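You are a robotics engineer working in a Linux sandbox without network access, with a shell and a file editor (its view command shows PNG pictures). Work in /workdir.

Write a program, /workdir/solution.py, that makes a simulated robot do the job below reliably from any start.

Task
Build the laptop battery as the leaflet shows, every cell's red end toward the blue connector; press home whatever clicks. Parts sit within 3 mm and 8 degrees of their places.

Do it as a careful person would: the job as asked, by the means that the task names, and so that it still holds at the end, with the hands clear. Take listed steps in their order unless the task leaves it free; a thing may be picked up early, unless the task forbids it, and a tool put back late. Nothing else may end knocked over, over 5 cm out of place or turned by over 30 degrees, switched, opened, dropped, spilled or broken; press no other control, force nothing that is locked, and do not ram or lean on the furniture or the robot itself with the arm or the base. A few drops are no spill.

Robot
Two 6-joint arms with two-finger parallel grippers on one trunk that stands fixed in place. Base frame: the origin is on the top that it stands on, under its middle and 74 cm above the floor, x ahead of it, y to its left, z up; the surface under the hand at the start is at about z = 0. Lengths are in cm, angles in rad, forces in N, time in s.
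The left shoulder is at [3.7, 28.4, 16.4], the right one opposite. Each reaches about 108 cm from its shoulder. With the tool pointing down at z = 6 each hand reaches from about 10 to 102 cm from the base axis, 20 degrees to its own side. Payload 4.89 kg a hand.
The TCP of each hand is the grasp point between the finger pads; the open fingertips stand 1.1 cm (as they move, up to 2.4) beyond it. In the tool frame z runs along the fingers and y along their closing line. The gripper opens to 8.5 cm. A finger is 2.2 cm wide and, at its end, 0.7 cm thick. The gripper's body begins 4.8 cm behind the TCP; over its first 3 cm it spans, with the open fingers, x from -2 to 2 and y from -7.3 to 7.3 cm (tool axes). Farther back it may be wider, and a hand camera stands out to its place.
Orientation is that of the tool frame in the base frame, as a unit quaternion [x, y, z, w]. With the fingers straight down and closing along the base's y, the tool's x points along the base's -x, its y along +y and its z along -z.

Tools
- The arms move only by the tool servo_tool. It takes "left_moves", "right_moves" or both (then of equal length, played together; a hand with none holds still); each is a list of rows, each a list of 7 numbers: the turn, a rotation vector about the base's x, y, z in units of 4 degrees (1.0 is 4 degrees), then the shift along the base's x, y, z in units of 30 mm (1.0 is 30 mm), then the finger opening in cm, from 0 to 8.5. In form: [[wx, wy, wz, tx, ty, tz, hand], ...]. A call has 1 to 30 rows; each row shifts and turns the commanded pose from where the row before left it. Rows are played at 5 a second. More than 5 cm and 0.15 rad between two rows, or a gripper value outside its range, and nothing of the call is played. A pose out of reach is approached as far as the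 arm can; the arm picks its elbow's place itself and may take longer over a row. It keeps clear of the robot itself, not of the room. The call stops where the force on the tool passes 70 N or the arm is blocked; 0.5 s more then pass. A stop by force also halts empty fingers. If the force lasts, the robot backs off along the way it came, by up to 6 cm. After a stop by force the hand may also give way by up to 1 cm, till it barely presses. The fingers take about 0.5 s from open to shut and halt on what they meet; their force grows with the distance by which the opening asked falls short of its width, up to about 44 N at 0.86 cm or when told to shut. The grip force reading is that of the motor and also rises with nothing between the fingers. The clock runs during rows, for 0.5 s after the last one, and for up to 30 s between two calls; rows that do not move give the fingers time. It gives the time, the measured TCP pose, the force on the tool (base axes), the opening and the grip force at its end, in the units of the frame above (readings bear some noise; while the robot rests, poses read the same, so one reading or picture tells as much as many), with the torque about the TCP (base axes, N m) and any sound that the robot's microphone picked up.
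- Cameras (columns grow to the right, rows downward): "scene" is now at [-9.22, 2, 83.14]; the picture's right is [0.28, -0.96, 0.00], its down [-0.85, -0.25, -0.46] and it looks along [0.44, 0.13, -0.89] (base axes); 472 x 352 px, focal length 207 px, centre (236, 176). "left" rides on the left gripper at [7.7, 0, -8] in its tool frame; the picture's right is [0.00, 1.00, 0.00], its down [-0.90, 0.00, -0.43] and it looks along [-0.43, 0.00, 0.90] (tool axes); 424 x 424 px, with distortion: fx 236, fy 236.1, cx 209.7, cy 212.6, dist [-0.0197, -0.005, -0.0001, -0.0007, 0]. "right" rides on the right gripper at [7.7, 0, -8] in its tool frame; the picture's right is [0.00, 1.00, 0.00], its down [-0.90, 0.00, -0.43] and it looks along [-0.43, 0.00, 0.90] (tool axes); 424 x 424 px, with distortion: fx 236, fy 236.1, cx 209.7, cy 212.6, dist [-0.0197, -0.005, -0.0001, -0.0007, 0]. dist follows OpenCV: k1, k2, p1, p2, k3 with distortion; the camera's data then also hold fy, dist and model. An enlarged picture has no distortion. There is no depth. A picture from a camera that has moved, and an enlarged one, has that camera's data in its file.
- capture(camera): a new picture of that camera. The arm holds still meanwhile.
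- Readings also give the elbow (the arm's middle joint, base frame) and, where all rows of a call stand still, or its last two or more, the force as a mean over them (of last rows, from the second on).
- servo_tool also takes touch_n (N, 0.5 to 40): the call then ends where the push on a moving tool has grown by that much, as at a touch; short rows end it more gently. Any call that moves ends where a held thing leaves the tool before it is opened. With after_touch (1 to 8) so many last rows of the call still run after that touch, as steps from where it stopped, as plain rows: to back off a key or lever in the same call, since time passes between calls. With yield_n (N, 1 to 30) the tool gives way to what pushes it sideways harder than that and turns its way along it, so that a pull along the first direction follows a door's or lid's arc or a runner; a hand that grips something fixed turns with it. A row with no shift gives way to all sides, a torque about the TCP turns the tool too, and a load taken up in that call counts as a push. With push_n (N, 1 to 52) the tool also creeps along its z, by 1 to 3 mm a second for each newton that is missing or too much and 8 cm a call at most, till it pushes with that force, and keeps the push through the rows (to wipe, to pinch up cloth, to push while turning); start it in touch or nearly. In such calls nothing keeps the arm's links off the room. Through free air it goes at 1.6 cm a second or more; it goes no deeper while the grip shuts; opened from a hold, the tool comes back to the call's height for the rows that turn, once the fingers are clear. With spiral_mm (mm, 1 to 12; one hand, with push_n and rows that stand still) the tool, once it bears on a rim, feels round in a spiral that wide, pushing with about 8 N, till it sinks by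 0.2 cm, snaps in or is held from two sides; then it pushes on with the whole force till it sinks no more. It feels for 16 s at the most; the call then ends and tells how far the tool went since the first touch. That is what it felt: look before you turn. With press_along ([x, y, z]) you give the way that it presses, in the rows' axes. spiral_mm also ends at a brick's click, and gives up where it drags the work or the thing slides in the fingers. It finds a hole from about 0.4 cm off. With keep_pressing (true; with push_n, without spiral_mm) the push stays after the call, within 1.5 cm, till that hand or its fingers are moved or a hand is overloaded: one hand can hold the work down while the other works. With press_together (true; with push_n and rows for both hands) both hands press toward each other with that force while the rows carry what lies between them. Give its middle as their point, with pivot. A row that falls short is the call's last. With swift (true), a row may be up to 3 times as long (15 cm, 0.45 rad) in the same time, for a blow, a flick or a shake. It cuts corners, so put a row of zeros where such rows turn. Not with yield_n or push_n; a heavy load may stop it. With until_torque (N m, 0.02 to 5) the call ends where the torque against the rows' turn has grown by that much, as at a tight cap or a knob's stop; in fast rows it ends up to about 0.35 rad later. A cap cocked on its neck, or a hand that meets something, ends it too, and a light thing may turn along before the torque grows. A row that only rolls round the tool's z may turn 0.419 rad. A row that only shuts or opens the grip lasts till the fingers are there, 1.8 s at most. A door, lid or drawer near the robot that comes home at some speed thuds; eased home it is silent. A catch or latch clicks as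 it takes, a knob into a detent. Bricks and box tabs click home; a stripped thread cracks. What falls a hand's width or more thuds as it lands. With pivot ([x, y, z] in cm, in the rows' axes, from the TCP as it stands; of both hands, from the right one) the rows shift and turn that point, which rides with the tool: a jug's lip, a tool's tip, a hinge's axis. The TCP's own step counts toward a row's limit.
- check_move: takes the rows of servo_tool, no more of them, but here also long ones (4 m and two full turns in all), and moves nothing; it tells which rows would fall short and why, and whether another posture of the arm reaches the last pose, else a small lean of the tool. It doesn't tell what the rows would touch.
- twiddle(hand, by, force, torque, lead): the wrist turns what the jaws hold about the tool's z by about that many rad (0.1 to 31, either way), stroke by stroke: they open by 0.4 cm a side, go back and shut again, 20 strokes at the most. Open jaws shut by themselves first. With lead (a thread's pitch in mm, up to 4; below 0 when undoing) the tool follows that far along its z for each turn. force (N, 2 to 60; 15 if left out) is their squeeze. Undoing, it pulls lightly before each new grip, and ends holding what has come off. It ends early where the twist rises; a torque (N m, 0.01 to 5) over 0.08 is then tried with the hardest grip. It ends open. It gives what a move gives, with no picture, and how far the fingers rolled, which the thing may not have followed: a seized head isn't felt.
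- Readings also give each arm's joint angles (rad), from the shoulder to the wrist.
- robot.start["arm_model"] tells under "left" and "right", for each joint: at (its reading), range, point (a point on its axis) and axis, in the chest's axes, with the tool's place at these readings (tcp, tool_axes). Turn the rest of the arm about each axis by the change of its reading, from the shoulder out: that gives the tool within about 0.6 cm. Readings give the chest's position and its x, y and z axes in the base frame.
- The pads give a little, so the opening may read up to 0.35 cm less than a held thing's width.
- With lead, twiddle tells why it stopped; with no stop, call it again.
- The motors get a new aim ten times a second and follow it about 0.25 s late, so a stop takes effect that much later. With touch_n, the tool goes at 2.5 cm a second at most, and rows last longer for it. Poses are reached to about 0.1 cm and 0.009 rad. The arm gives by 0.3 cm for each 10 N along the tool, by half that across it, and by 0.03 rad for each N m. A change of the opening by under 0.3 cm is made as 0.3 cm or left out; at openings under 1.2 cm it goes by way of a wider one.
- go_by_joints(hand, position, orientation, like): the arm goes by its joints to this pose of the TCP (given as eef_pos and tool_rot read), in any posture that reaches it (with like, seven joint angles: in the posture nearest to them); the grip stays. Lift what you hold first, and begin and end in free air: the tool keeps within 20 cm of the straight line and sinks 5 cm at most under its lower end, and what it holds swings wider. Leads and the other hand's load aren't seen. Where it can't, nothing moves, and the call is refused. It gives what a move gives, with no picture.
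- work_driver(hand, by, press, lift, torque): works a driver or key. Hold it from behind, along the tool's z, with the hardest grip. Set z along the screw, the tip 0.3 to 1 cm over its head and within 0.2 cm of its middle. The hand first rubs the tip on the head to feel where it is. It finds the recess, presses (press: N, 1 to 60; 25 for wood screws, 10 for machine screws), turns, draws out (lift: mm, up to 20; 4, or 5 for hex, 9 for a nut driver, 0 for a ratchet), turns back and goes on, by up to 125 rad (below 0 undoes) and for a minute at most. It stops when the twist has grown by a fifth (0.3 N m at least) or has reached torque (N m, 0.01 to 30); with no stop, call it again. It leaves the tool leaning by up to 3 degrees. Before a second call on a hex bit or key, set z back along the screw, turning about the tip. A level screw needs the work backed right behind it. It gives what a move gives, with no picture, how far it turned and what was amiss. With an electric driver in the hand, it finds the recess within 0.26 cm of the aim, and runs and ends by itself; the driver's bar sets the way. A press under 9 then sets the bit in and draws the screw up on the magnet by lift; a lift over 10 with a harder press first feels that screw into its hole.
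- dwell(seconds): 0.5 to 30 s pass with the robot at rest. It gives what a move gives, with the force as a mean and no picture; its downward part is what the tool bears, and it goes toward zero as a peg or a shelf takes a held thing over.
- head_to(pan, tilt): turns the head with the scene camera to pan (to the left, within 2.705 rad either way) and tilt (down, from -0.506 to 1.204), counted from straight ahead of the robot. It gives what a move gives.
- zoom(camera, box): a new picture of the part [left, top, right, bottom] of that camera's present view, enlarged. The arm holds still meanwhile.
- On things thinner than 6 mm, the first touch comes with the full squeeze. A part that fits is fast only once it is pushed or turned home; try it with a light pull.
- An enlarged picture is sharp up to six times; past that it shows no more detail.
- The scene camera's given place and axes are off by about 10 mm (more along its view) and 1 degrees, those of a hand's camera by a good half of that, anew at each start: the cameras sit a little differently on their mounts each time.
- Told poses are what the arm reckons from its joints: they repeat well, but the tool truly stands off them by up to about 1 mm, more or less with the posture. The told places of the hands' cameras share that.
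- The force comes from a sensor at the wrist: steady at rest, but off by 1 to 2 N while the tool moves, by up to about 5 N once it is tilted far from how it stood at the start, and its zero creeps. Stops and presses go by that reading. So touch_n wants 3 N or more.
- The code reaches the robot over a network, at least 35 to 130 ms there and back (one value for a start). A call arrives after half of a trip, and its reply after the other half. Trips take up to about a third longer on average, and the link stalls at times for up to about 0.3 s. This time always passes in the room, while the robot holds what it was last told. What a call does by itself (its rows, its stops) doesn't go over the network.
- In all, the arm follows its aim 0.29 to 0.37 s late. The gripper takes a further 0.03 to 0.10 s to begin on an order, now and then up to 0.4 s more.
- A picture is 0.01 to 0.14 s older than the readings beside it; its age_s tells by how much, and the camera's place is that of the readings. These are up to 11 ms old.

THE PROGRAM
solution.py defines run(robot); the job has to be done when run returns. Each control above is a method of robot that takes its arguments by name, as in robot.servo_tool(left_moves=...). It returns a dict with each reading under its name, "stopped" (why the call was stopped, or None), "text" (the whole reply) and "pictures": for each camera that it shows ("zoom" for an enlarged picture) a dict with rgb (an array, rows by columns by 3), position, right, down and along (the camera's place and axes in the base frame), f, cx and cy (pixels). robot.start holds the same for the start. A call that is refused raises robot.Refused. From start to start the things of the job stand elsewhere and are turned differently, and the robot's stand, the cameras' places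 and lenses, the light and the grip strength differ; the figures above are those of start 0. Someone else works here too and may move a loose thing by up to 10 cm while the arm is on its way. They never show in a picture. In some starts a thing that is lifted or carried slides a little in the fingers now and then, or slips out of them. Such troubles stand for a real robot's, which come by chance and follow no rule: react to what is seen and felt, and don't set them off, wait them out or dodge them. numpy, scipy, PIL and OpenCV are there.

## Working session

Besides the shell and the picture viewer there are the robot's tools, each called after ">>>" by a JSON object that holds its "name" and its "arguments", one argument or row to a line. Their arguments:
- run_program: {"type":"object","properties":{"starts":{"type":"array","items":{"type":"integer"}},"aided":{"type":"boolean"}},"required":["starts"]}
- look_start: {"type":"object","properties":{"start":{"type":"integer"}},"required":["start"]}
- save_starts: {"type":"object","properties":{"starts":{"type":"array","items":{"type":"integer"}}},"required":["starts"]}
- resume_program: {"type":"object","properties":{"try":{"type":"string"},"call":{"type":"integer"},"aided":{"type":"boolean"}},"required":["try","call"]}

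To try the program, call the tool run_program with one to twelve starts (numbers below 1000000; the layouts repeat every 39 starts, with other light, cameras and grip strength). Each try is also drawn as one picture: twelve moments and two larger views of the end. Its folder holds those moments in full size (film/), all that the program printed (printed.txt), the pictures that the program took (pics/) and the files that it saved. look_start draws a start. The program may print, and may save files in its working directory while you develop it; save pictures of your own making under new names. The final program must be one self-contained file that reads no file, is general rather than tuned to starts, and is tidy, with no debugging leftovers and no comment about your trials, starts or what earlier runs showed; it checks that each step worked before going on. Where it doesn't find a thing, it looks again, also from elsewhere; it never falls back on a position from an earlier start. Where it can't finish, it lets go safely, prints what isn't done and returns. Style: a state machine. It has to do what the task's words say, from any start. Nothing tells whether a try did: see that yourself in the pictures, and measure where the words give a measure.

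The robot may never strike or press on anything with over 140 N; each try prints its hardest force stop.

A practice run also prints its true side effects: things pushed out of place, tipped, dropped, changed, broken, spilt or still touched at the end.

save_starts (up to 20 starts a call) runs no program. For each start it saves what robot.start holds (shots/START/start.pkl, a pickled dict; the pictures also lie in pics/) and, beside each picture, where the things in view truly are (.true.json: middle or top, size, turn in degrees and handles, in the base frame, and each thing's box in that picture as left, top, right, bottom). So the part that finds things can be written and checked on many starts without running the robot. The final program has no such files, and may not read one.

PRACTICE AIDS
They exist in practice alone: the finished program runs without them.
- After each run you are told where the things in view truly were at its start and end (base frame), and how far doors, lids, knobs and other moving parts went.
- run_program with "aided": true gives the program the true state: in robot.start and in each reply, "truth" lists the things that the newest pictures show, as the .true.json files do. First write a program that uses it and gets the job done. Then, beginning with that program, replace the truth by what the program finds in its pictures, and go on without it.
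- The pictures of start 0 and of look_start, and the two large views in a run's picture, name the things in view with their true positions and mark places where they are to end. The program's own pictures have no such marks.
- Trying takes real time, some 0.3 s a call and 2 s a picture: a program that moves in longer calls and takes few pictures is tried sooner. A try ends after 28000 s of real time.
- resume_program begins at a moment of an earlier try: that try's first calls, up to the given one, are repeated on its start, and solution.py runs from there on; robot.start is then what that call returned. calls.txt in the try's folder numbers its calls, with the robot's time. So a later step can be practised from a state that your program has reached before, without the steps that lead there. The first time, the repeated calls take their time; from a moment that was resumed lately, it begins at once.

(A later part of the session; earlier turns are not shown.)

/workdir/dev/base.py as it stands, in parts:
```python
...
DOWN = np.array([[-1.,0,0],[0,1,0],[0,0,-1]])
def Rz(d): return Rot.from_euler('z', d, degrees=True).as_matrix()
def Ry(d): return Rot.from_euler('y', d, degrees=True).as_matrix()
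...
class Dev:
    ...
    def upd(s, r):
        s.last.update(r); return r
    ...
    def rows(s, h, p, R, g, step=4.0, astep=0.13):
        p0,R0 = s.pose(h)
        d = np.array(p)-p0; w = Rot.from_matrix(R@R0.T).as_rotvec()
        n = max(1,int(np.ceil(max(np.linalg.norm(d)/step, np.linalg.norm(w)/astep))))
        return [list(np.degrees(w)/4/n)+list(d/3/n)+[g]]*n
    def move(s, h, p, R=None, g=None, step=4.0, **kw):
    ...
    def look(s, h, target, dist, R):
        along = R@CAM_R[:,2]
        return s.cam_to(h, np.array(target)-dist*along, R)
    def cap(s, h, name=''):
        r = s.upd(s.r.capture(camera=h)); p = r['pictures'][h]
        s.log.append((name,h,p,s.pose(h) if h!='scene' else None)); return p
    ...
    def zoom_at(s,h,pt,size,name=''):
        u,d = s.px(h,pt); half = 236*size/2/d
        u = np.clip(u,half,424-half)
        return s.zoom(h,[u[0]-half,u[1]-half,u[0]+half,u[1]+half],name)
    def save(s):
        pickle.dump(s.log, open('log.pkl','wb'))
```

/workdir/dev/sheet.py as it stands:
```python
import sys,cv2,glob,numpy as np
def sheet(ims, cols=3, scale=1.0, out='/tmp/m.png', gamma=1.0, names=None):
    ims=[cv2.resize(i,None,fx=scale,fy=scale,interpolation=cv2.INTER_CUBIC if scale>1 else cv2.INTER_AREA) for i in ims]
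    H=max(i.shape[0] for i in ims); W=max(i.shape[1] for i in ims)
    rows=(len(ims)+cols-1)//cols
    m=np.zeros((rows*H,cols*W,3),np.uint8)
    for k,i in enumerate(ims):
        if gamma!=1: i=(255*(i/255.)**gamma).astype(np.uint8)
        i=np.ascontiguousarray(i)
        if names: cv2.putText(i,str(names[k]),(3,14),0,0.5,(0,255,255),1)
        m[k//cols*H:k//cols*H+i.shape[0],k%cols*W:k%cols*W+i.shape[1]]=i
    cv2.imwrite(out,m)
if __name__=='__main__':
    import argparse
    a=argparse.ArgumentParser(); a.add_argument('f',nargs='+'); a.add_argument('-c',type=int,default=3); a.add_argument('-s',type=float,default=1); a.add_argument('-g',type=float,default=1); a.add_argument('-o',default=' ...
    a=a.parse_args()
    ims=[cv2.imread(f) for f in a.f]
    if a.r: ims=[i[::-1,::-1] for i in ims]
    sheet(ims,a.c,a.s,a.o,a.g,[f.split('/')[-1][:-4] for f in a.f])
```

View /tmp/m.png

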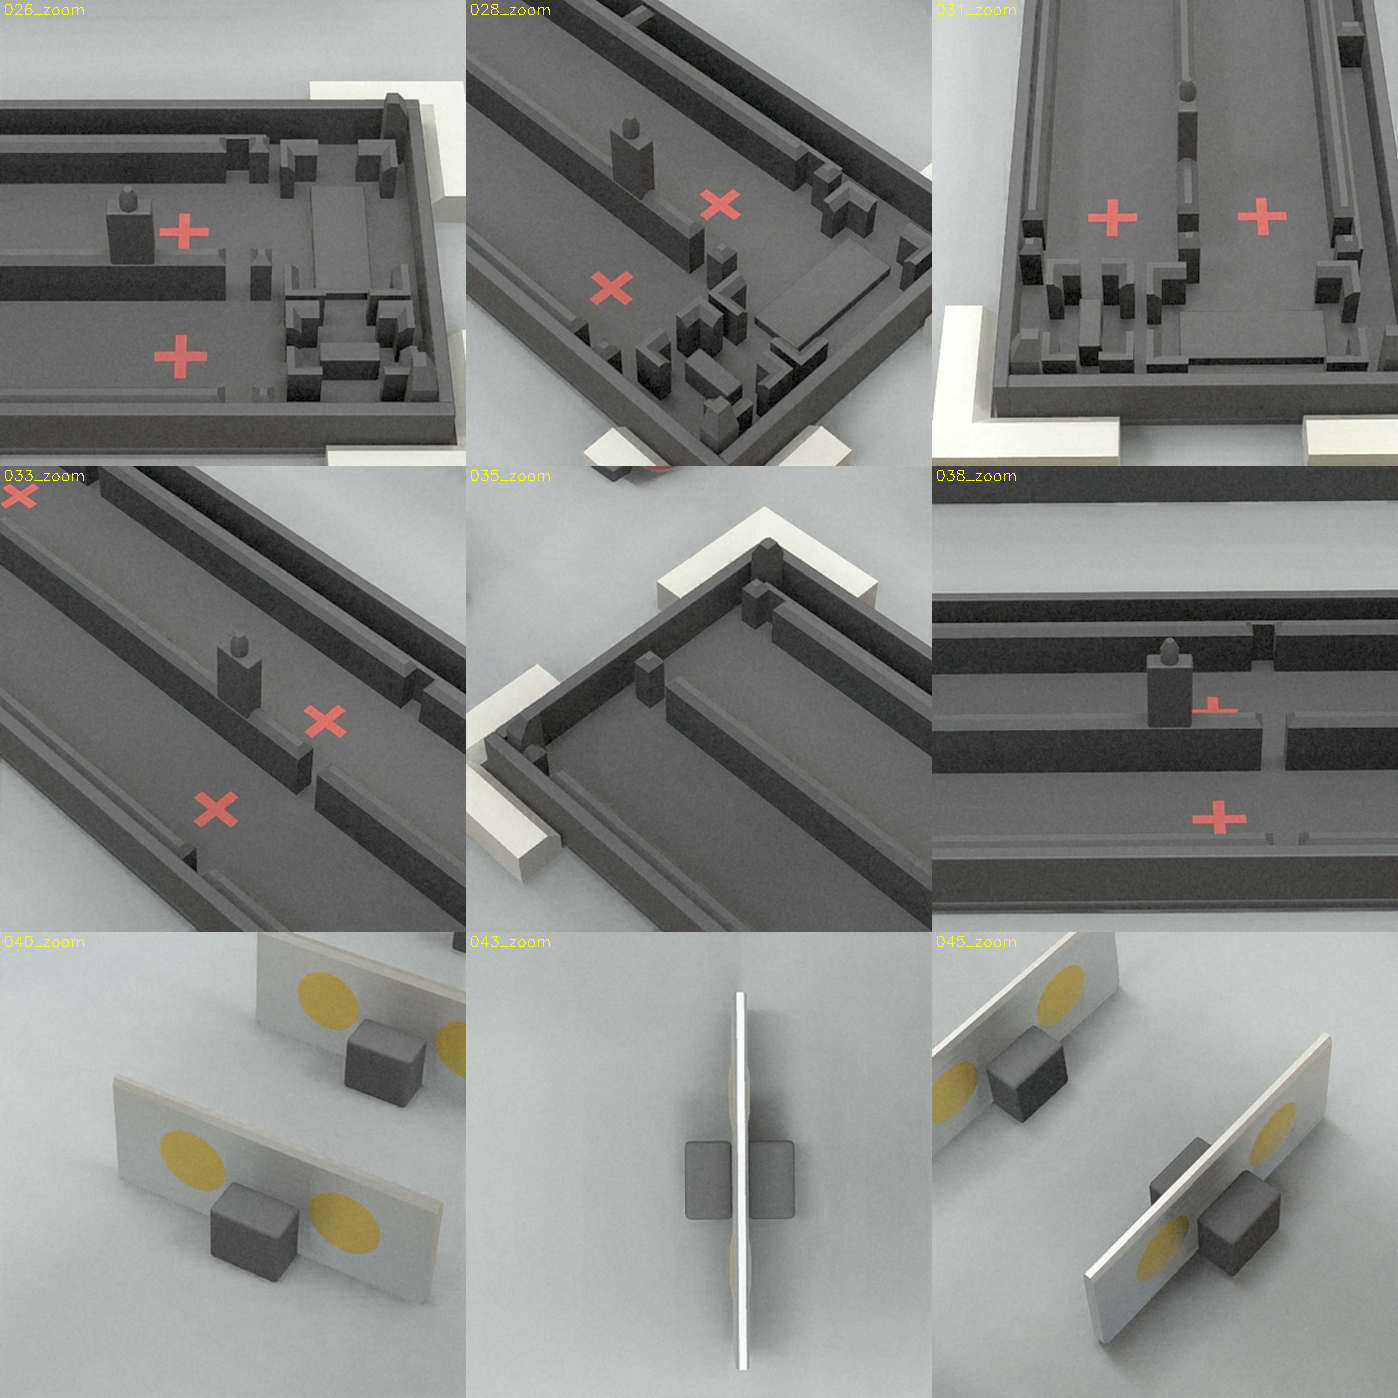

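View /tmp/m2.png

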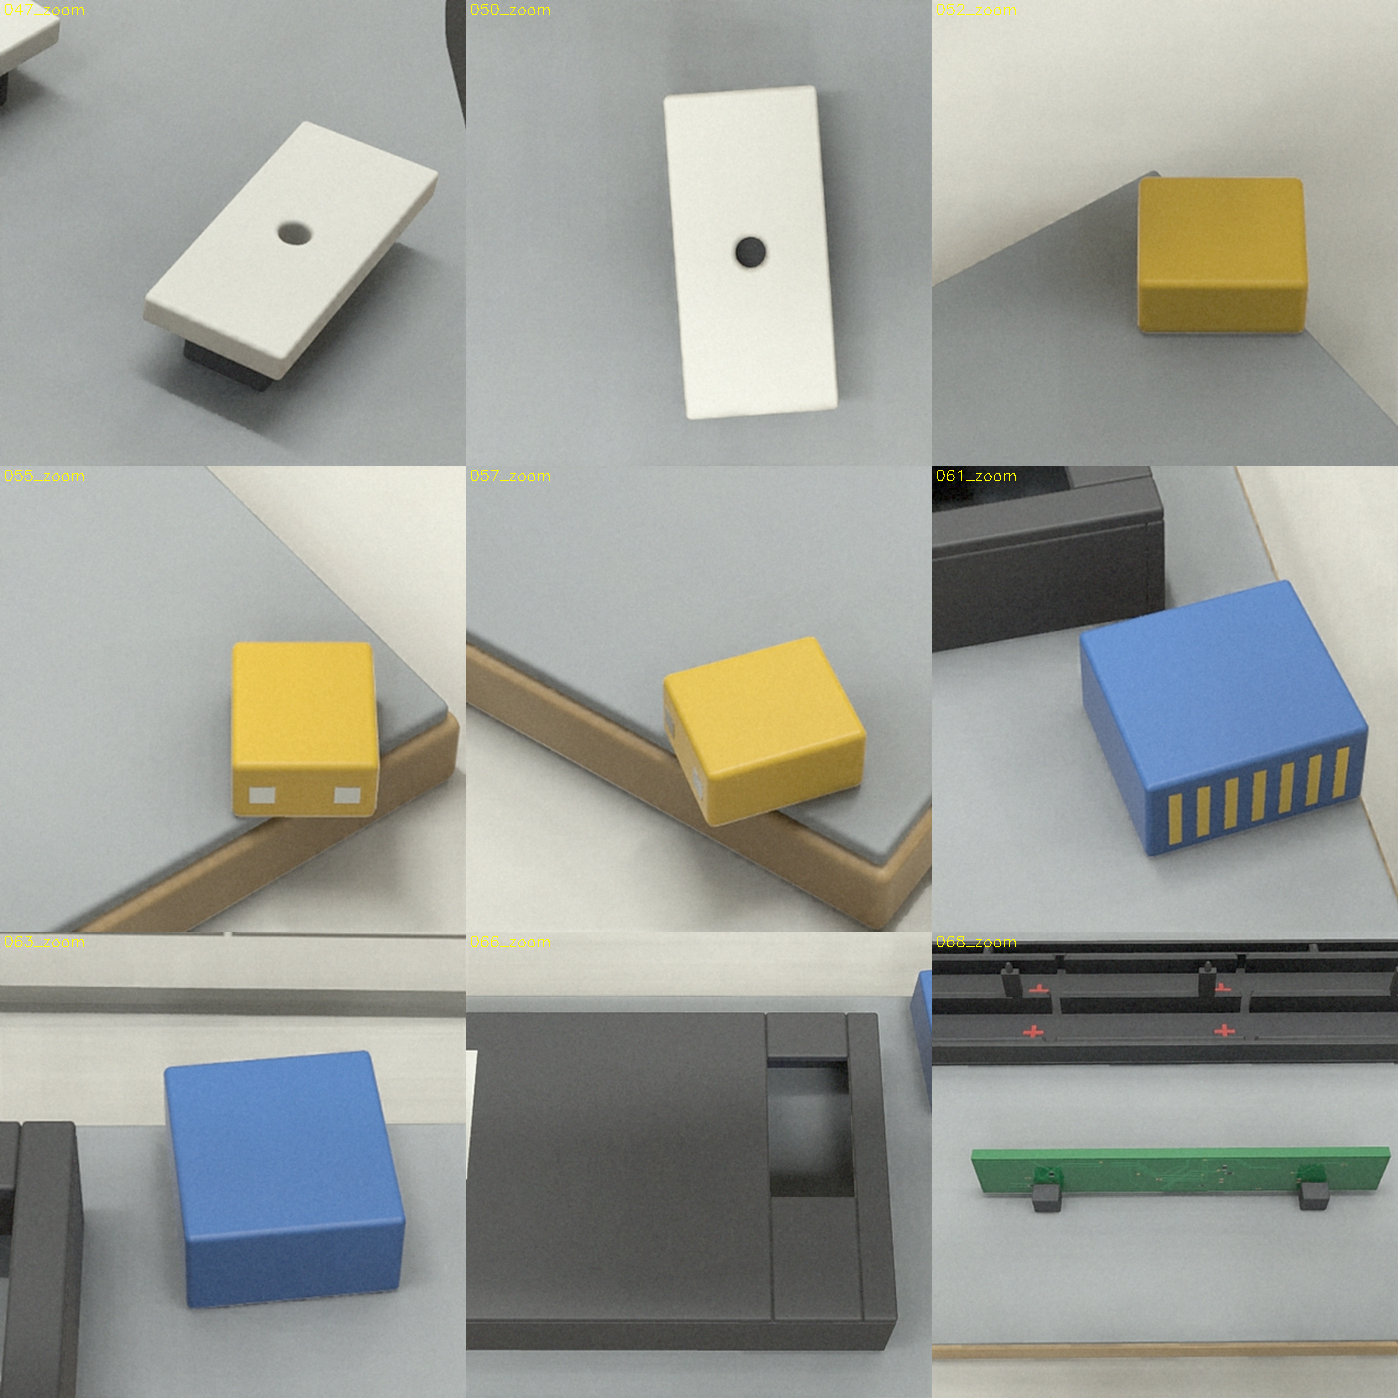

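```bash
cd /workdir/dev && cat > e3.py <<'EOF'
def run(robot):
    d = Dev(robot)
    Rv = Ry(25.5)@DOWN
    T={}
    def note():
        for t in d.last['truth']: T[(t['name'],tuple(t['centre']))]=t
    note()
    d.move('left',[42,38,36],Rv)
    d.move('right',[42,-20,36],Rv)
    for h in ('left','right'):
        d.cap(h,'ov'); note()
    d.move('left',[38,45,36],Rv)
    d.move('right',[42,5,30],Ry(12)@DOWN); d.cap('right','ov'); note()
    d.cap('scene'); note()
    pickle.dump(list(T.values()),open('truth.pkl','wb'))
    d.save()
EOF
cat base.py e3.py | sed 's/^        print(.move.*$//' > ../solution.py
cat > calib0.py <<'EOF'
import pickle,numpy as np,cv2,sys
from scipy.optimize import least_squares
from scipy.spatial.transform import Rotation as Rot
L=pickle.load(open('/workdir/runs/005_start0/log.pkl','rb'))
obs=[]
def cam(p):
    R=np.array([p['right'],p['down'],p['along']]).T
    return np.array(p['position']),R
X=np.array([[29.8+a,5.5+b,1.2] for a in(-1.32,0.88) for b in (5.1,-1.75,-8.6)])
for name,h,p,pose in L:
    if name!='cal': continue
    im=p['rgb'].astype(np.float32); red=im[...,0]-(im[...,1]+im[...,2])/2
    n,lab,st,ce=cv2.connectedComponentsWithStats((red>35).astype(np.uint8))
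    c,R=cam(p)
    print('cam in tool',pose[1].T@(c-pose[0]), np.round(Rot.from_matrix(pose[1].T@R).as_rotvec(),4))
    for i in range(1,n):
        if not 20<st[i,4]<200: continue
        m=cv2.dilate((lab==i).astype(np.uint8),np.ones((5,5)))>0
        w=np.clip(red-8,0,None)*m; ys,xs=np.mgrid[:424,:424]
        u=np.array([(w*xs).sum(),(w*ys).sum()])/w.sum()
        ray=R@np.array([(u[0]-p['cx'])/p['f'],(u[1]-p['cy'])/p['f'],1]); P=c+ray*(1.2-c[2])/ray[2]
        k=np.argmin(np.linalg.norm(X-P,axis=1))
        if np.linalg.norm(X[k]-P)<1.2: obs.append((k,u,p,c,R,st[i,4],P))
def res(x):
    dt=x[:3]; dR=Rot.from_rotvec(x[3:6]).as_matrix(); P=x[6:24].reshape(6,3); out=[]
    for k,u,p,c,R,a,_ in obs:
        q=(R@dR).T@(P[k]-(c+R@dt))
        out+=list((np.array([q[0]/q[2]*p['f']+p['cx'],q[1]/q[2]*p['f']+p['cy']])-u)*q[2]/p['f'])
    return np.array(out+list(dt*0.01))
s=least_squares(res,np.r_[np.zeros(6),X.ravel()],loss='soft_l1',f_scale=0.03)
np.set_printoptions(precision=3,suppress=True)
print(s.x[:3],np.degrees(s.x[3:6])); print(s.x[6:].reshape(6,3)-[29.8,5.5,0])
r=res(s.x)[:-3].reshape(-1,2)
last=None
for o,e in zip(obs,r):
    if o[2] is not last: print()
    last=o[2]; print(o[0],o[5],e,end=' | ')
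EOF
python3 calib0.py
```

```text
cam in tool [ 7.73590477  0.10409523 -7.94476819] [-0.3482 -0.3478  1.5435]
cam in tool [ 7.77976679  0.05311425 -7.97175687] [-0.3475 -0.3467  1.5435]
cam in tool [ 7.76279195 -0.07555708 -7.94834903] [-0.3484 -0.348   1.5427]
cam in tool [ 7.75738716 -0.04418337 -7.91701916] [-0.3479 -0.3513  1.5425]
cam in tool [ 7.78245825 -0.02245825 -7.92798456] [-0.3477 -0.3502  1.5424]
cam in tool [ 7.71590443  0.08590443 -7.94442819] [-0.3477 -0.3501  1.5436]
cam in tool [ 7.64344794  0.08504928 -7.94842564] [-0.349  -0.349   1.5441]
cam in tool [ 7.59251563  0.01       -7.94855373] [-0.3497 -0.3482  1.5433]
cam in tool [ 7.6570997   0.05973789 -7.97427461] [-0.3484 -0.3468  1.5435]
[1.021 0.378 0.77 ] [ 0.271 -1.231  2.479]
[[-1.013  5.162  1.203]
 [-1.319 -1.566  1.211]
 [-1.62  -8.292  1.202]
 [ 1.146  5.062  1.205]
 [ 0.844 -1.666  1.202]
 [ 0.547 -8.385  1.222]]

0 107 [-0.026  0.016] | 2 99 [-0.021  0.013] | 1 95 [-0.022  0.017] | 3 98 [-0.023  0.015] | 4 93 [-0.024  0.018] | 5 70 [-0.029 -0.03 ] | 
0 133 [-0.012  0.016] | 3 123 [-0.014  0.017] | 1 99 [-0.012  0.018] | 4 89 [-0.008  0.017] | 2 81 [-0.003  0.016] | 5 79 [0.002 0.027] | 
0 133 [ 0.016 -0.015] | 3 133 [ 0.011 -0.014] | 1 90 [ 0.011 -0.014] | 4 94 [ 0.013 -0.019] | 2 70 [ 0.015 -0.014] | 5 75 [ 0.025 -0.008] | 
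3 132 [-0.007 -0.006] | 0 117 [-0.01  -0.005] | 4 90 [-0.005 -0.004] | 1 66 [ 0.006 -0.007] | 5 69 [0.002 0.006] | 2 60 [0.002 0.003] | 
0 127 [-0.008 -0.01 ] | 3 119 [-0.01  -0.009] | 1 80 [-0.009 -0.009] | 4 88 [-0.004 -0.004] | 2 63 [-0.007 -0.009] | 5 69 [0.008 0.   ] | 
1 95 [ 0.015 -0.003] | 0 108 [ 0.007 -0.002] | 2 99 [ 0.017 -0.005] | 4 100 [ 0.013 -0.002] | 3 96 [ 0.01  -0.002] | 5 71 [ 0.001 -0.046] | 
2 118 [-0.002 -0.02 ] | 5 110 [-0.002 -0.005] | 1 95 [-0.001 -0.022] | 4 86 [-0.    -0.021] | 0 81 [ 0.001 -0.017] | 3 76 [ 0.001 -0.015] | 
5 115 [0.002 0.018] | 2 114 [0.014 0.008] | 4 91 [0.017 0.009] | 1 93 [0.022 0.012] | 3 74 [0.012 0.009] | 0 76 [0.019 0.011] | 
2 121 [0.    0.007] | 5 114 [0.006 0.024] | 1 95 [-0.     0.008] | 4 91 [-0.003  0.004] | 0 85 [-0.008  0.005] | 3 84 [-0.006  0.005] | 
```

>>> {"name": "run_program", "arguments": {
  "starts": [1,2,3],
  "aided": true
}}

```text
start 1: the program ran to its end; ended at 8 s after 8 calls; force stops 0; side effects: none; picture: runs/006_start1/film.png
truly, at the start (base frame, cm): green battery cell middle [38.2, 31.1, 1.9], turned 115.0 degrees; green battery cell middle [33.6, 23.7, 1.9], turned -90.0 degrees; cell clamp middle [31.5, -12.5, 2.0], turned -82.0 degrees; cell clamp middle [31.5, -17.7, 2.0], turned -100.0 degrees; cell clamp middle [31.5, -22.9, 2.0], turned -86.0 degrees; connector block middle [41.1, -14.4, 1.6], turned 118.0 degrees; thermal fuse middle [40.3, -25.5, 1.4], turned -69.0 degrees; upper battery shell middle [39.5, 5.5, 1.8], turned -90.0 degrees; battery leaflet middle [56.8, -2.1, 13.3], turned -91.0 degrees; lower battery shell middle [29.8, 5.5, 2.2], turned -90.0 degrees; grey job board middle [30.3, 5.5, 1.0], turned -90.0 degrees
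truly, at the end (base frame, cm): contact plate middle [23.3, -12.0, 1.9], turned -90.0 degrees; contact plate middle [23.3, -15.8, 1.9], turned -90.0 degrees; contact plate middle [23.3, -19.6, 1.9], turned -90.0 degrees; contact plate middle [23.3, -23.4, 1.9], turned -90.0 degrees; green battery cell middle [17.5, 32.4, 1.9], turned -153.0 degrees; green battery cell middle [21.5, 22.8, 1.9], turned 30.0 degrees; green battery cell middle [29.0, 38.3, 1.9], turned -173.0 degrees; green battery cell middle [28.2, 23.7, 1.9], turned -90.0 degrees; green battery cell middle [38.2, 31.1, 1.9], turned 115.0 degrees; green battery cell middle [33.6, 23.7, 1.9], turned -90.0 degrees; protection board middle [21.8, 5.5, 2.0], turned -90.0 degrees; cell clamp middle [31.5, -12.5, 2.0], turned -82.0 degrees; cell clamp middle [31.5, -17.7, 2.0], turned -100.0 degrees; cell clamp middle [31.5, -22.9, 2.0], turned -86.0 degrees; connector block middle [41.1, -14.4, 1.6], turned 118.0 degrees; thermal fuse middle [40.3, -25.5, 1.4], turned -69.0 degrees

start 2: the program ran to its end; ended at 8 s after 8 calls; force stops 0; side effects: none; picture: runs/006_start2/film.png
truly, at the start (base frame, cm): green battery cell middle [40.7, 31.7, 1.9], turned -36.0 degrees; green battery cell middle [47.0, 7.2, 0.9], turned 92.0 degrees; connector block middle [41.7, -13.7, 1.6], turned 141.0 degrees; thermal fuse middle [45.0, -27.5, 0.7], turned 96.0 degrees; upper battery shell middle [38.2, 1.3, 1.8], turned -90.0 degrees; battery leaflet middle [57.6, 2.5, 13.3], turned -88.0 degrees; lower battery shell middle [29.8, 5.5, 2.2], turned -90.0 degrees; grey job board middle [30.3, 5.5, 1.0], turned -90.0 degrees
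truly, at the end (base frame, cm): contact plate middle [23.3, -12.0, 1.9], turned -90.0 degrees; contact plate middle [23.3, -15.8, 1.9], turned -90.0 degrees; contact plate middle [23.3, -19.6, 1.9], turned -90.0 degrees; contact plate middle [23.3, -23.4, 1.9], turned -90.0 degrees; green battery cell middle [26.7, 33.7, 1.9], turned -6.0 degrees; green battery cell middle [17.8, 23.9, 1.9], turned 83.0 degrees; green battery cell middle [40.7, 31.7, 1.9], turned -36.0 degrees; green battery cell middle [28.2, 23.7, 1.9], turned -90.0 degrees; green battery cell middle [16.9, 36.4, 1.9], turned -166.0 degrees; green battery cell middle [47.0, 7.2, 0.9], turned 92.0 degrees; protection board middle [21.8, 5.5, 2.0], turned -90.0 degrees; cell clamp middle [31.5, -12.5, 2.0], turned -82.0 degrees; cell clamp middle [31.5, -17.7, 2.0], turned -100.0 degrees; cell clamp middle [31.5, -22.9, 2.0], turned -86.0 degrees; connector block middle [41.7, -13.7, 1.6], turned 141.0 degrees; thermal fuse middle [45.0, -27.5, 0.7], turned 96.0 degrees

start 3: the program ran to its end; ended at 8 s after 8 calls; force stops 0; side effects: none; picture: runs/006_start3/film.png
truly, at the start (base frame, cm): green battery cell middle [45.7, 35.4, 1.9], turned 155.0 degrees; green battery cell middle [24.7, 41.1, 1.9], turned 22.0 degrees; green battery cell middle [44.1, 40.9, 1.9], turned -14.0 degrees; green battery cell middle [33.2, 28.7, 1.9], turned -90.0 degrees; green battery cell middle [43.0, 27.4, 1.9], turned 19.0 degrees; protection board middle [26.8, 10.5, 2.0], turned -90.0 degrees; cell clamp middle [36.5, -7.5, 2.0], turned -82.0 degrees; cell clamp middle [36.5, -12.7, 2.0], turned -100.0 degrees; cell clamp middle [36.5, -17.9, 2.0], turned -86.0 degrees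; connector block middle [46.5, -7.6, 1.6], turned 40.0 degrees; thermal fuse middle [46.7, -23.4, 1.4], turned 153.0 degrees; upper battery shell middle [44.5, 10.5, 1.8], turned -90.0 degrees; battery leaflet middle [61.3, 6.7, 13.3], turned -90.0 degrees; lower battery shell middle [34.8, 10.5, 2.2], turned -90.0 degrees; grey job board middle [35.3, 10.5, 1.0], turned -90.0 degrees
truly, at the end (base frame, cm): contact plate middle [28.3, -7.0, 1.9], turned -90.0 degrees; contact plate middle [28.3, -10.8, 1.9], turned -90.0 degrees; contact plate middle [28.3, -14.6, 1.9], turned -90.0 degrees; contact plate middle [28.3, -18.4, 1.9], turned -90.0 degrees; green battery cell middle [45.7, 35.4, 1.9], turned 155.0 degrees; green battery cell middle [24.7, 41.1, 1.9], turned 22.0 degrees; green battery cell middle [44.1, 40.9, 1.9], turned -14.0 degrees; green battery cell middle [33.2, 28.7, 1.9], turned -90.0 degrees; green battery cell middle [38.2, 53.3, 0.9], turned 164.0 degrees; green battery cell middle [43.0, 27.4, 1.9], turned 19.0 degrees; protection board middle [26.8, 10.5, 2.0], turned -90.0 degrees; cell clamp middle [36.5, -7.5, 2.0], turned -82.0 degrees; cell clamp middle [36.5, -12.7, 2.0], turned -100.0 degrees; cell clamp middle [36.5, -17.9, 2.0], turned -86.0 degrees; connector block middle [46.5, -7.6, 1.6], turned 40.0 degrees; thermal fuse middle [46.7, -23.4, 1.4], turned 153.0 degrees
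```

```bash
cd /workdir/dev && cat > e4.py <<'EOF'
def run(robot):
    d = Dev(robot)
    h='right'
    np.set_printoptions(precision=3,suppress=True,linewidth=200)
    def show(tag,p,R):
        p1,R1=d.pose(h); print(tag,p1-p,np.degrees(Rot.from_matrix(R1@R.T).as_rotvec()),d.last[h+'_wrist_force'],d.last['t'])
    def srv(rows): d.upd(robot.servo_tool(right_moves=rows))
    d.move('left',[35,45,30],DOWN)
    for p,R in (([33,-20,25],DOWN),([30,5,8],DOWN),([30,-3,8],Rz(90)@DOWN)):
        p=np.array(p,float)
        srv([[float(x) for x in q] for q in d.rows(h,p,R,8.5)]); show('move',p,R)
        r=robot.capture(camera=h); print(list(r.keys()))
        d.upd(r); show('cap',p,R)
        for k in range(2): d.upd(robot.dwell(seconds=0.5)); show('dwell',p,R)
        for k in range(2): srv([[0,0,0,0,0,0,8.5]]); show('zero',p,R)
        for k in range(3): srv([[float(x) for x in q] for q in d.rows(h,p,R,8.5)]); show('corr',p,R)
        for k in range(4): srv([[0,0,0,0.01,0,0,8.5]]); show('+.03x',p,R)
        for k in range(4): srv([[0,0,0,0,0.01,0,8.5]]); show('+.03y',p,R)
        for k in range(3): srv([[0.05,0,0,0,0,0,8.5]]); show('+.2deg',p,R)
    d.move(h,[30,3,22],DOWN)
    R=Ry(-28)@DOWN
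    n=np.array([np.sin(np.radians(54)),0,-np.cos(np.radians(54))])
    d.look(h,[56.5,3.6,11.5],32,R)
    d.cap(h)
    for z,x in ((17,60.3),(6,52.3)):
        for y in (19.5,11.5,3.6,-4.4,-12.4):
            d.zoom_at(h,[x,y,z],11)
    d.save()
EOF
cat base.py e4.py > ../solution.py
```

```text
(no output)
```

>>> {"name": "run_program", "arguments": {
  "starts": [0]
}}

```text
start 0: the program ran to its end; ended at 69 s after 74 calls; force stops 0; side effects: none; picture: runs/007_start0/film.png
truly, at the start (base frame, cm): green battery cell middle [22.8, 23.7, 1.9], turned 90.0 degrees; green battery cell middle [42.9, 32.9, 1.9], turned 113.0 degrees; green battery cell middle [28.2, 23.7, 1.9], turned -90.0 degrees; green battery cell middle [22.6, 34.4, 2.1], turned -61.0 degrees; green battery cell middle [33.6, 23.7, 1.9], turned -90.0 degrees; protection board middle [21.8, 5.5, 2.0], turned -90.0 degrees; cell clamp middle [31.5, -12.5, 2.0], turned -82.0 degrees; cell clamp middle [31.5, -17.7, 2.0], turned -100.0 degrees; cell clamp middle [31.5, -22.9, 2.0], turned -86.0 degrees; connector block middle [42.4, -8.7, 1.6], turned 77.0 degrees; thermal fuse middle [42.3, -28.1, 1.4], turned -35.0 degrees; upper battery shell middle [39.5, 5.5, 1.8], turned -90.0 degrees; battery leaflet middle [56.2, 3.6, 13.3], turned -91.0 degrees; lower battery shell middle [29.8, 5.5, 2.2], turned -90.0 degrees; grey job board middle [30.3, 5.5, 1.0], turned -90.0 degrees; orange cloth middle [28.8, -53.1, 1.7], its own corners [[26.4, -49.2, 0.1], [21.1, -56.9, 0.3], [31.8, -61.6, 0.1], [39.6, -44.0, 0.1]], 29% lying open
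truly, at the end (base frame, cm): green battery cell middle [26.5, 47.6, 0.9], turned -158.0 degrees; green battery cell middle [22.8, 23.7, 1.9], turned 90.0 degrees; green battery cell middle [42.9, 32.9, 1.9], turned 113.0 degrees; green battery cell middle [28.2, 23.7, 1.9], turned -90.0 degrees; green battery cell middle [33.6, 23.7, 1.9], turned -90.0 degrees; protection board middle [21.8, 5.5, 2.0], turned -90.0 degrees; cell clamp middle [31.5, -12.5, 2.0], turned -82.0 degrees; cell clamp middle [31.5, -22.9, 2.0], turned -86.0 degrees; connector block middle [42.4, -8.7, 1.6], turned 77.0 degrees; upper battery shell middle [39.5, 5.5, 1.8], turned -90.0 degrees; battery leaflet middle [56.2, 3.6, 13.3], turned -91.0 degrees; lower battery shell middle [29.8, 5.5, 2.2], turned -90.0 degrees; grey job board middle [30.3, 5.5, 1.0], turned -90.0 degrees
0.458 0.   ] [-1.2, -0.1, -0.1] 30.6
corr [-0.03 -0.06  0.06] [ 0.344 -0.115  0.   ] [-1.0, 0.1, -0.3] 31.5
+.03x [-0.04 -0.07  0.06] [ 0.344 -0.115  0.   ] [-1.0, 0.1, -0.1] 32.5
+.03x [-0.04 -0.07  0.06] [ 0.344 -0.115  0.   ] [-0.5, 0.0, -0.2] 33.5
+.03x [ 0.08 -0.04  0.03] [ 0.229 -0.115  0.   ] [-0.8, -0.1, -0.3] 34.4
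+.03x [ 0.08 -0.04  0.03] [ 0.344 -0.115  0.   ] [-0.9, 0.2, -0.6] 35.4
+.03y [ 0.08 -0.04  0.03] [ 0.344 -0.115  0.   ] [-0.8, 0.3, -0.1] 36.3
+.03y [0.05 0.08 0.02] [ 0.229 -0.115  0.   ] [-0.8, 0.2, -0.3] 37.3
+.03y [0.05 0.08 0.02] [ 0.344 -0.115  0.   ] [-0.6, 0.5, -0.3] 38.3
+.03y [0.05 0.08 0.03] [ 0.344 -0.115  0.   ] [-0.7, 0.3, -0.5] 39.2
+.2deg [0.05 0.08 0.02] [ 0.229 -0.115  0.   ] [-0.8, 0.4, 0.0] 40.2
+.2deg [0.05 0.08 0.02] [ 0.229 -0.115  0.   ] [-0.8, 0.3, -0.2] 41.2
+.2deg [0.05 0.08 0.02] [ 0.229 -0.115  0.   ] [-0.6, 0.2, -0.2] 42.1
move [0.07 0.07 0.03] [ 0.081  0.405 -0.081] [-0.2, 0.5, -0.6] 45.6
['stopped', 'text', 'taken', 'pictures']
cap [0.07 0.07 0.03] [ 0.081  0.405 -0.081] [-0.2, 0.5, -0.6] 45.6
dwell [0.09 0.07 0.02] [ 0.     0.324 -0.162] [0.0, 0.5, -0.2] 46.8
dwell [0.09 0.06 0.02] [ 0.     0.324 -0.162] [-0.1, 0.3, -0.3] 47.8
zero [0.09 0.06 0.02] [ 0.     0.324 -0.162] [-0.3, 0.3, -0.3] 48.8
zero [0.09 0.06 0.02] [ 0.     0.324 -0.162] [-0.2, 0.3, -0.3] 49.8
corr [0.   0.04 0.04] [ 0.081 -0.243 -0.162] [-0.4, 0.0, 0.3] 50.7
corr [ 0.05 -0.06 -0.09] [0.    0.324 0.405] [-0.1, -0.2, 0.1] 51.7
corr [0.   0.05 0.02] [ 0.081 -0.081 -0.162] [-0.5, 0.1, 0.0] 52.6
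+.03x [0.   0.05 0.01] [ 0.081 -0.081 -0.162] [-0.6, 0.0, 0.0] 53.6
+.03x [0.   0.05 0.01] [ 0.081 -0.081 -0.162] [-0.4, -0.2, 0.2] 54.6
+.03x [0.   0.05 0.01] [ 0.081 -0.081 -0.162] [-0.5, 0.2, 0.1] 55.5
+.03x [0.09 0.07 0.01] [ 0.081 -0.081 -0.162] [-0.7, 0.3, -0.1] 56.5
+.03y [0.1  0.08 0.01] [ 0.081 -0.081 -0.162] [-0.6, 0.6, -0.1] 57.5
+.03y [0.1  0.08 0.01] [ 0.081 -0.081 -0.162] [-0.9, 0.4, -0.1] 58.4
+.03y [0.1  0.08 0.01] [ 0.081 -0.081 -0.162] [-0.7, 0.2, 0.1] 59.4
+.03y [0.06 0.17 0.02] [ 0.081 -0.081 -0.162] [-0.8, 0.6, 0.2] 60.4
+.2deg [0.07 0.17 0.03] [ 0.081 -0.081 -0.162] [-0.8, 0.6, 0.0] 61.3
+.2deg [0.07 0.16 0.03] [ 0.648 -0.    -0.081] [-0.9, 0.5, 0.1] 62.3
+.2deg [0.07 0.16 0.03] [ 0.648 -0.    -0.081] [-0.8, 0.4, 0.2] 63.2
move right [30  3 22] -> [29.96  2.98 21.96] angerr 0.20 F [-1.0, 0.4, 0.4] w 8.52 stop None t 66.6
move right [41.32  3.6  27.07] -> [41.26  3.59 27.1 ] angerr 0.23 F [0.2, 0.4, -0.4] w 8.52 stop None t 68.2
```

```bash
cd /workdir; head -36 runs/007_start0/printed.txt | cut -c1-70; f=($(ls runs/007_start0/pics/*zoom.png)); python3 dev/sheet.py ${f[1]} ${f[2]} ${f[3]} ${f[4]} ${f[5]} ${f[6]} -g 0.9 -r -s 1.1
```

```text
move left [35 45 30] -> [35.   44.94 30.01] angerr 0.26 F [0.0, -0.5, 
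move [-0.01  0.01  0.02] [ 0.    -0.344  0.   ] [-0.2, -0.1, -0.8] 4.5
['stopped', 'text', 'taken', 'pictures']
cap [-0.01  0.01  0.02] [ 0.    -0.344  0.   ] [-0.2, -0.1, -0.8] 4.5
dwell [-0.02 -0.02  0.04] [ 0.    -0.115  0.   ] [-0.4, 0.1, -0.3] 5.6
dwell [-0.02 -0.02  0.04] [ 0.    -0.229  0.   ] [-0.3, -0.2, -0.2] 6.
zero [-0.02 -0.02  0.04] [ 0.    -0.229  0.   ] [-0.2, -0.3, -0.4] 7.6
zero [-0.02 -0.02  0.04] [ 0.    -0.115  0.   ] [-0.5, 0.0, -0.1] 8.6
corr [-0.01 -0.01  0.03] [-0.115  0.344  0.   ] [-1.0, 0.0, -0.3] 9.6
corr [ 0.08  0.   -0.07] [ 0.    -0.229  0.   ] [-0.2, 0.4, -0.2] 10.5
corr [-0.04  0.07  0.02] [ 0.    -0.115  0.   ] [-0.4, 1.0, -0.1] 11.5
+.03x [-0.03  0.07  0.02] [ 0.    -0.115  0.   ] [-0.1, 0.6, -0.3] 12.
+.03x [-0.04  0.07  0.02] [ 0.    -0.115  0.   ] [-0.4, 0.7, -0.4] 13.
+.03x [0.03 0.03 0.03] [ 0.    -0.115  0.   ] [-0.5, 0.9, 0.0] 14.4
+.03x [0.02 0.03 0.03] [ 0.    -0.115  0.   ] [-0.6, 0.9, -0.3] 15.4
+.03y [0.02 0.03 0.03] [ 0.    -0.115  0.   ] [-0.5, 0.7, 0.0] 16.4
+.03y [0.02 0.03 0.03] [ 0.    -0.115  0.   ] [-0.4, 0.7, -0.2] 17.3
+.03y [0.08 0.14 0.02] [ 0.    -0.229  0.   ] [-0.4, 0.6, -0.4] 18.3
+.03y [0.07 0.13 0.02] [ 0.    -0.115  0.   ] [-0.8, 0.8, 0.0] 19.2
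+.2deg [0.08 0.12 0.02] [0.458 0.    0.   ] [-0.2, 0.5, 0.1] 20.2
+.2deg [0.08 0.12 0.02] [0.458 0.    0.   ] [-0.2, 0.7, 0.0] 21.2
+.2deg [0.08 0.12 0.02] [0.458 0.    0.   ] [-0.1, 0.7, -0.2] 22.1
move [-0.04  0.04  0.03] [0.229 0.344 0.   ] [-0.4, 0.5, 0.8] 24.5
['stopped', 'text', 'taken', 'pictures']
cap [-0.04  0.04  0.03] [0.229 0.344 0.   ] [-0.4, 0.5, 0.8] 24.5
dwell [-0.02  0.03  0.03] [0.458 0.344 0.   ] [-0.7, 0.2, 1.1] 25.6
dwell [-0.02  0.03  0.03] [0.458 0.344 0.   ] [-0.6, 0.2, 1.1] 26.7
zero [-0.02  0.03  0.03] [0.458 0.344 0.   ] [-0.9, 0.4, 1.0] 27.7
zero [-0.02  0.03  0.02] [0.458 0.344 0.   ] [-0.6, 0.6, 0.9] 28.6
corr [0.07 0.06 0.03] [-0.344 -0.458  0.   ] [-0.7, -0.5, -0.8] 29.6
corr [-0.01 -0.06 -0.07] [0.115 0.458 0.   ] [-1.2, -0.1, -0.1] 30.6
corr [-0.03 -0.06  0.06] [ 0.344 -0.115  0.   ] [-1.0, 0.1, -0.3] 31.5
+.03x [-0.04 -0.07  0.06] [ 0.344 -0.115  0.   ] [-1.0, 0.1, -0.1] 32.
+.03x [-0.04 -0.07  0.06] [ 0.344 -0.115  0.   ] [-0.5, 0.0, -0.2] 33.
+.03x [ 0.08 -0.04  0.03] [ 0.229 -0.115  0.   ] [-0.8, -0.1, -0.3] 34
+.03x [ 0.08 -0.04  0.03] [ 0.344 -0.115  0.   ] [-0.9, 0.2, -0.6] 35.
```

View /tmp/m.png

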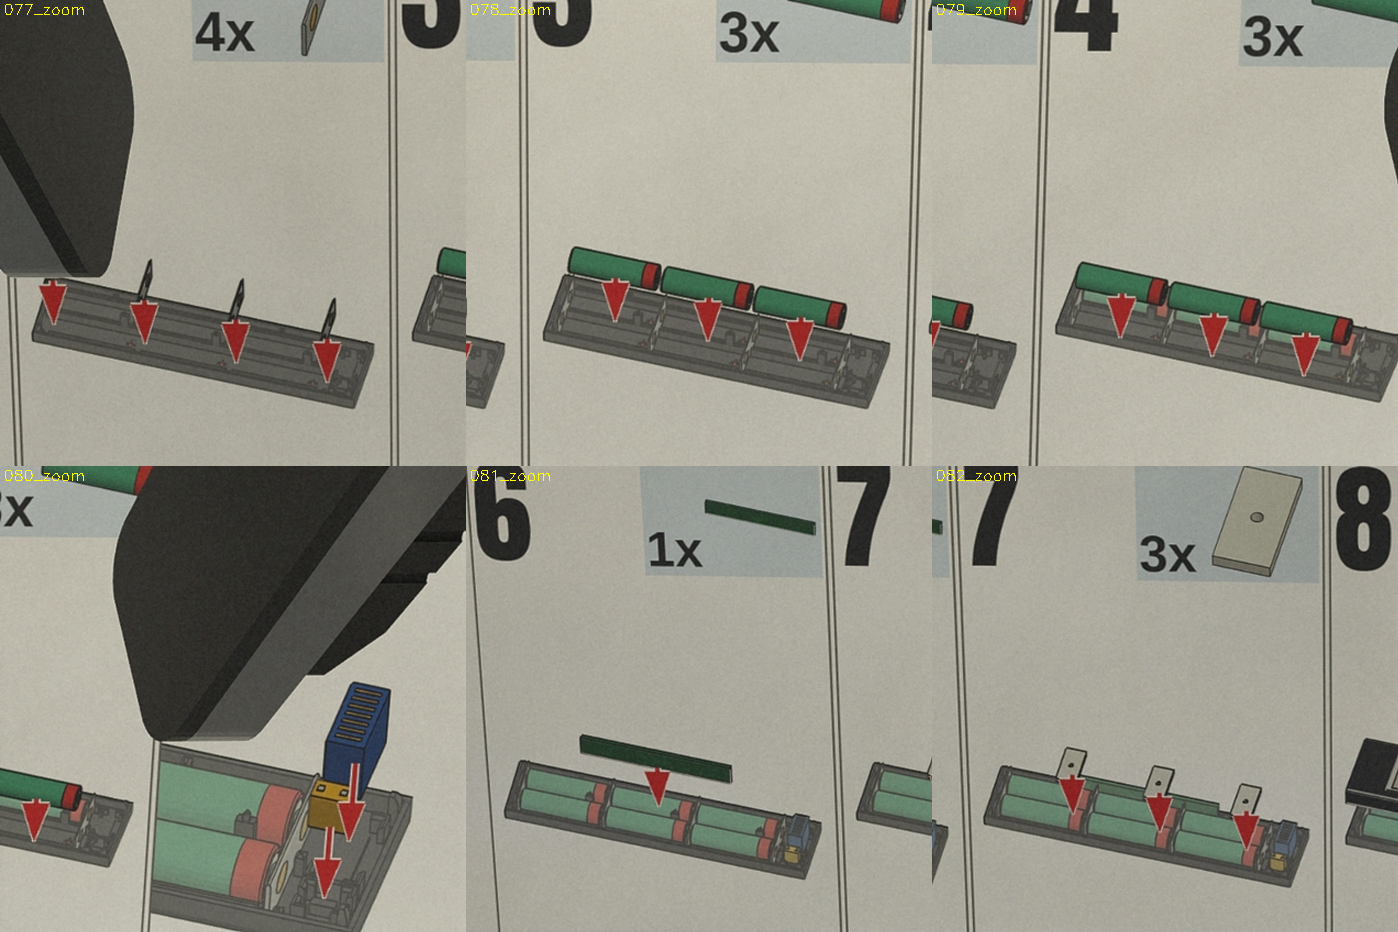

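```bash
cd /workdir; python3 -c "
import pickle,numpy as np
from scipy.spatial.transform import Rotation as Rot
np.set_printoptions(precision=3,suppress=True,linewidth=200)
for s in range(0,20,2):
    d=pickle.load(open(f'shots/{s}/start.pkl','rb'))
    o=[]
    for h in('left','right'):
        p=d['pictures'][h]; R=Rot.from_quat(d[h+'_tool_rot']).as_matrix()
        C=np.array([p['right'],p['down'],p['along']]).T
        print(s,h[0],R.T@(p['position']-d[h+'_eef_pos']),R.T@p['along'],p['f'],p['fy'],p['cx'],p['cy'],p['dist'][:2],p['rgb'].mean((0,1)).round())
"
cd dev; cat > e5.py <<'EOF'
def run(robot):
    d = Dev(robot)
    h='right'
    np.set_printoptions(precision=2,suppress=True,linewidth=200)
    d.move('left',[35,45,30],DOWN)
    cmd=list(d.pose(h))
    def go(p,R,n=None,tag='',**kw):
        p=np.array(p,float); dd=p-cmd[0]; w=Rot.from_matrix(R@cmd[1].T).as_rotvec()
        n=n or max(1,int(np.ceil(max(np.linalg.norm(dd)/4, np.linalg.norm(w)/.13))))
        row=[float(x) for x in list(np.degrees(w)/4/n)+list(dd/3/n)+[8.5]]
        d.upd(robot.servo_tool(right_moves=[row]*n+[[0,0,0,0,0,0,8.5]]*2,**kw)); cmd[:]=[p,R]
        p1,R1=d.pose(h); print(tag,p,p1-p,np.degrees(Rot.from_matrix(R1@R.T).as_rotvec()),d.last[h+'_wrist_force'],d.last['t'])
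    go([30,5,20],DOWN)
    for z in np.arange(12,9,-0.3): go([30,5,z],DOWN,tag='dn')
    for k in range(4):
        go([30,5,12],DOWN,tag='up'); go([30,5,9],DOWN,n=6,tag='dn6')
    for k in range(3):
        go([30,5,12],DOWN,tag='up'); go([30,5,9],DOWN,n=6,tag='touch',touch_n=4)
    for k in range(3):
        go([30,-15,12],Rz(40)@DOWN,tag='away'); go([30,5,12],DOWN,tag='back')
EOF
cat base.py e5.py > ../solution.py
```

```text
0 l [ 7.714 -0.025 -8.025] [-0.429 -0.001  0.903] 236.0 236.1 209.7 212.6 [-0.02  -0.005] [124. 121. 110.]
0 r [ 7.744  0.11  -7.966] [-0.43  -0.001  0.903] 236.0 236.1 209.7 212.6 [-0.02  -0.005] [125. 123. 112.]
2 l [ 7.73  0.04 -8.03] [-0.432 -0.001  0.902] 236.0 236.1 209.7 212.6 [-0.02  -0.005] [151. 141. 126.]
2 r [ 7.62 -0.05 -7.96] [-0.432 -0.     0.902] 236.0 236.1 209.7 212.6 [-0.02  -0.005] [139. 126. 108.]
4 l [ 7.654  0.01  -8.035] [-0.43  -0.001  0.903] 236.0 236.1 209.7 212.6 [-0.02  -0.005] [139. 138. 123.]
4 r [ 7.684 -0.09  -7.945] [-0.431 -0.     0.903] 236.0 236.1 209.7 212.6 [-0.02  -0.005] [160. 144. 121.]
6 l [ 7.7   -0.016 -8.01 ] [-0.431 -0.001  0.902] 236.0 236.1 209.7 212.6 [-0.02  -0.005] [136. 130. 123.]
6 r [ 7.786  0.01  -7.934] [-0.432 -0.001  0.902] 236.0 236.1 209.7 212.6 [-0.02  -0.005] [140. 128. 115.]
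8 l [ 7.67  0.02 -8.03] [-0.431  0.     0.902] 236.0 236.1 209.7 212.6 [-0.02  -0.005] [126. 127. 116.]
8 r [ 7.67  -0.099 -7.94 ] [-0.431 -0.     0.903] 236.0 236.1 209.7 212.6 [-0.02  -0.005] [131. 128. 120.]
10 l [ 7.726 -0.03  -8.035] [-0.432 -0.001  0.902] 236.0 236.1 209.7 212.6 [-0.02  -0.005] [118. 121. 112.]
10 r [ 7.76   0.086 -7.95 ] [-0.432 -0.001  0.902] 236.0 236.1 209.7 212.6 [-0.02  -0.005] [99. 98. 89.]
12 l [ 7.64 -0.02 -8.03] [-0.43   0.     0.903] 236.0 236.1 209.7 212.6 [-0.02  -0.005] [125. 122. 111.]
12 r [ 7.74  -0.092 -7.95 ] [-0.43   0.001  0.903] 236.0 236.1 209.7 212.6 [-0.02  -0.005] [132. 128. 116.]
14 l [ 7.7    0.025 -8.04 ] [-0.431 -0.001  0.902] 236.0 236.1 209.7 212.6 [-0.02  -0.005] [143. 138. 128.]
14 r [ 7.62 -0.01 -7.94] [-0.431 -0.001  0.902] 236.0 236.1 209.7 212.6 [-0.02  -0.005] [142. 137. 128.]
16 l [ 7.7  -0.03 -8.04] [-0.428 -0.002  0.904] 236.0 236.1 209.7 212.6 [-0.02  -0.005] [143. 137. 126.]
16 r [ 7.78 -0.05 -7.97] [-0.429 -0.     0.903] 236.0 236.1 209.7 212.6 [-0.02  -0.005] [152. 146. 136.]
18 l [ 7.67  0.05 -8.  ] [-0.432 -0.002  0.902] 236.0 236.1 209.7 212.6 [-0.02  -0.005] [124. 127. 118.]
18 r [ 7.69 -0.07 -7.96] [-0.43  -0.002  0.903] 236.0 236.1 209.7 212.6 [-0.02  -0.005] [124. 117. 103.]
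```

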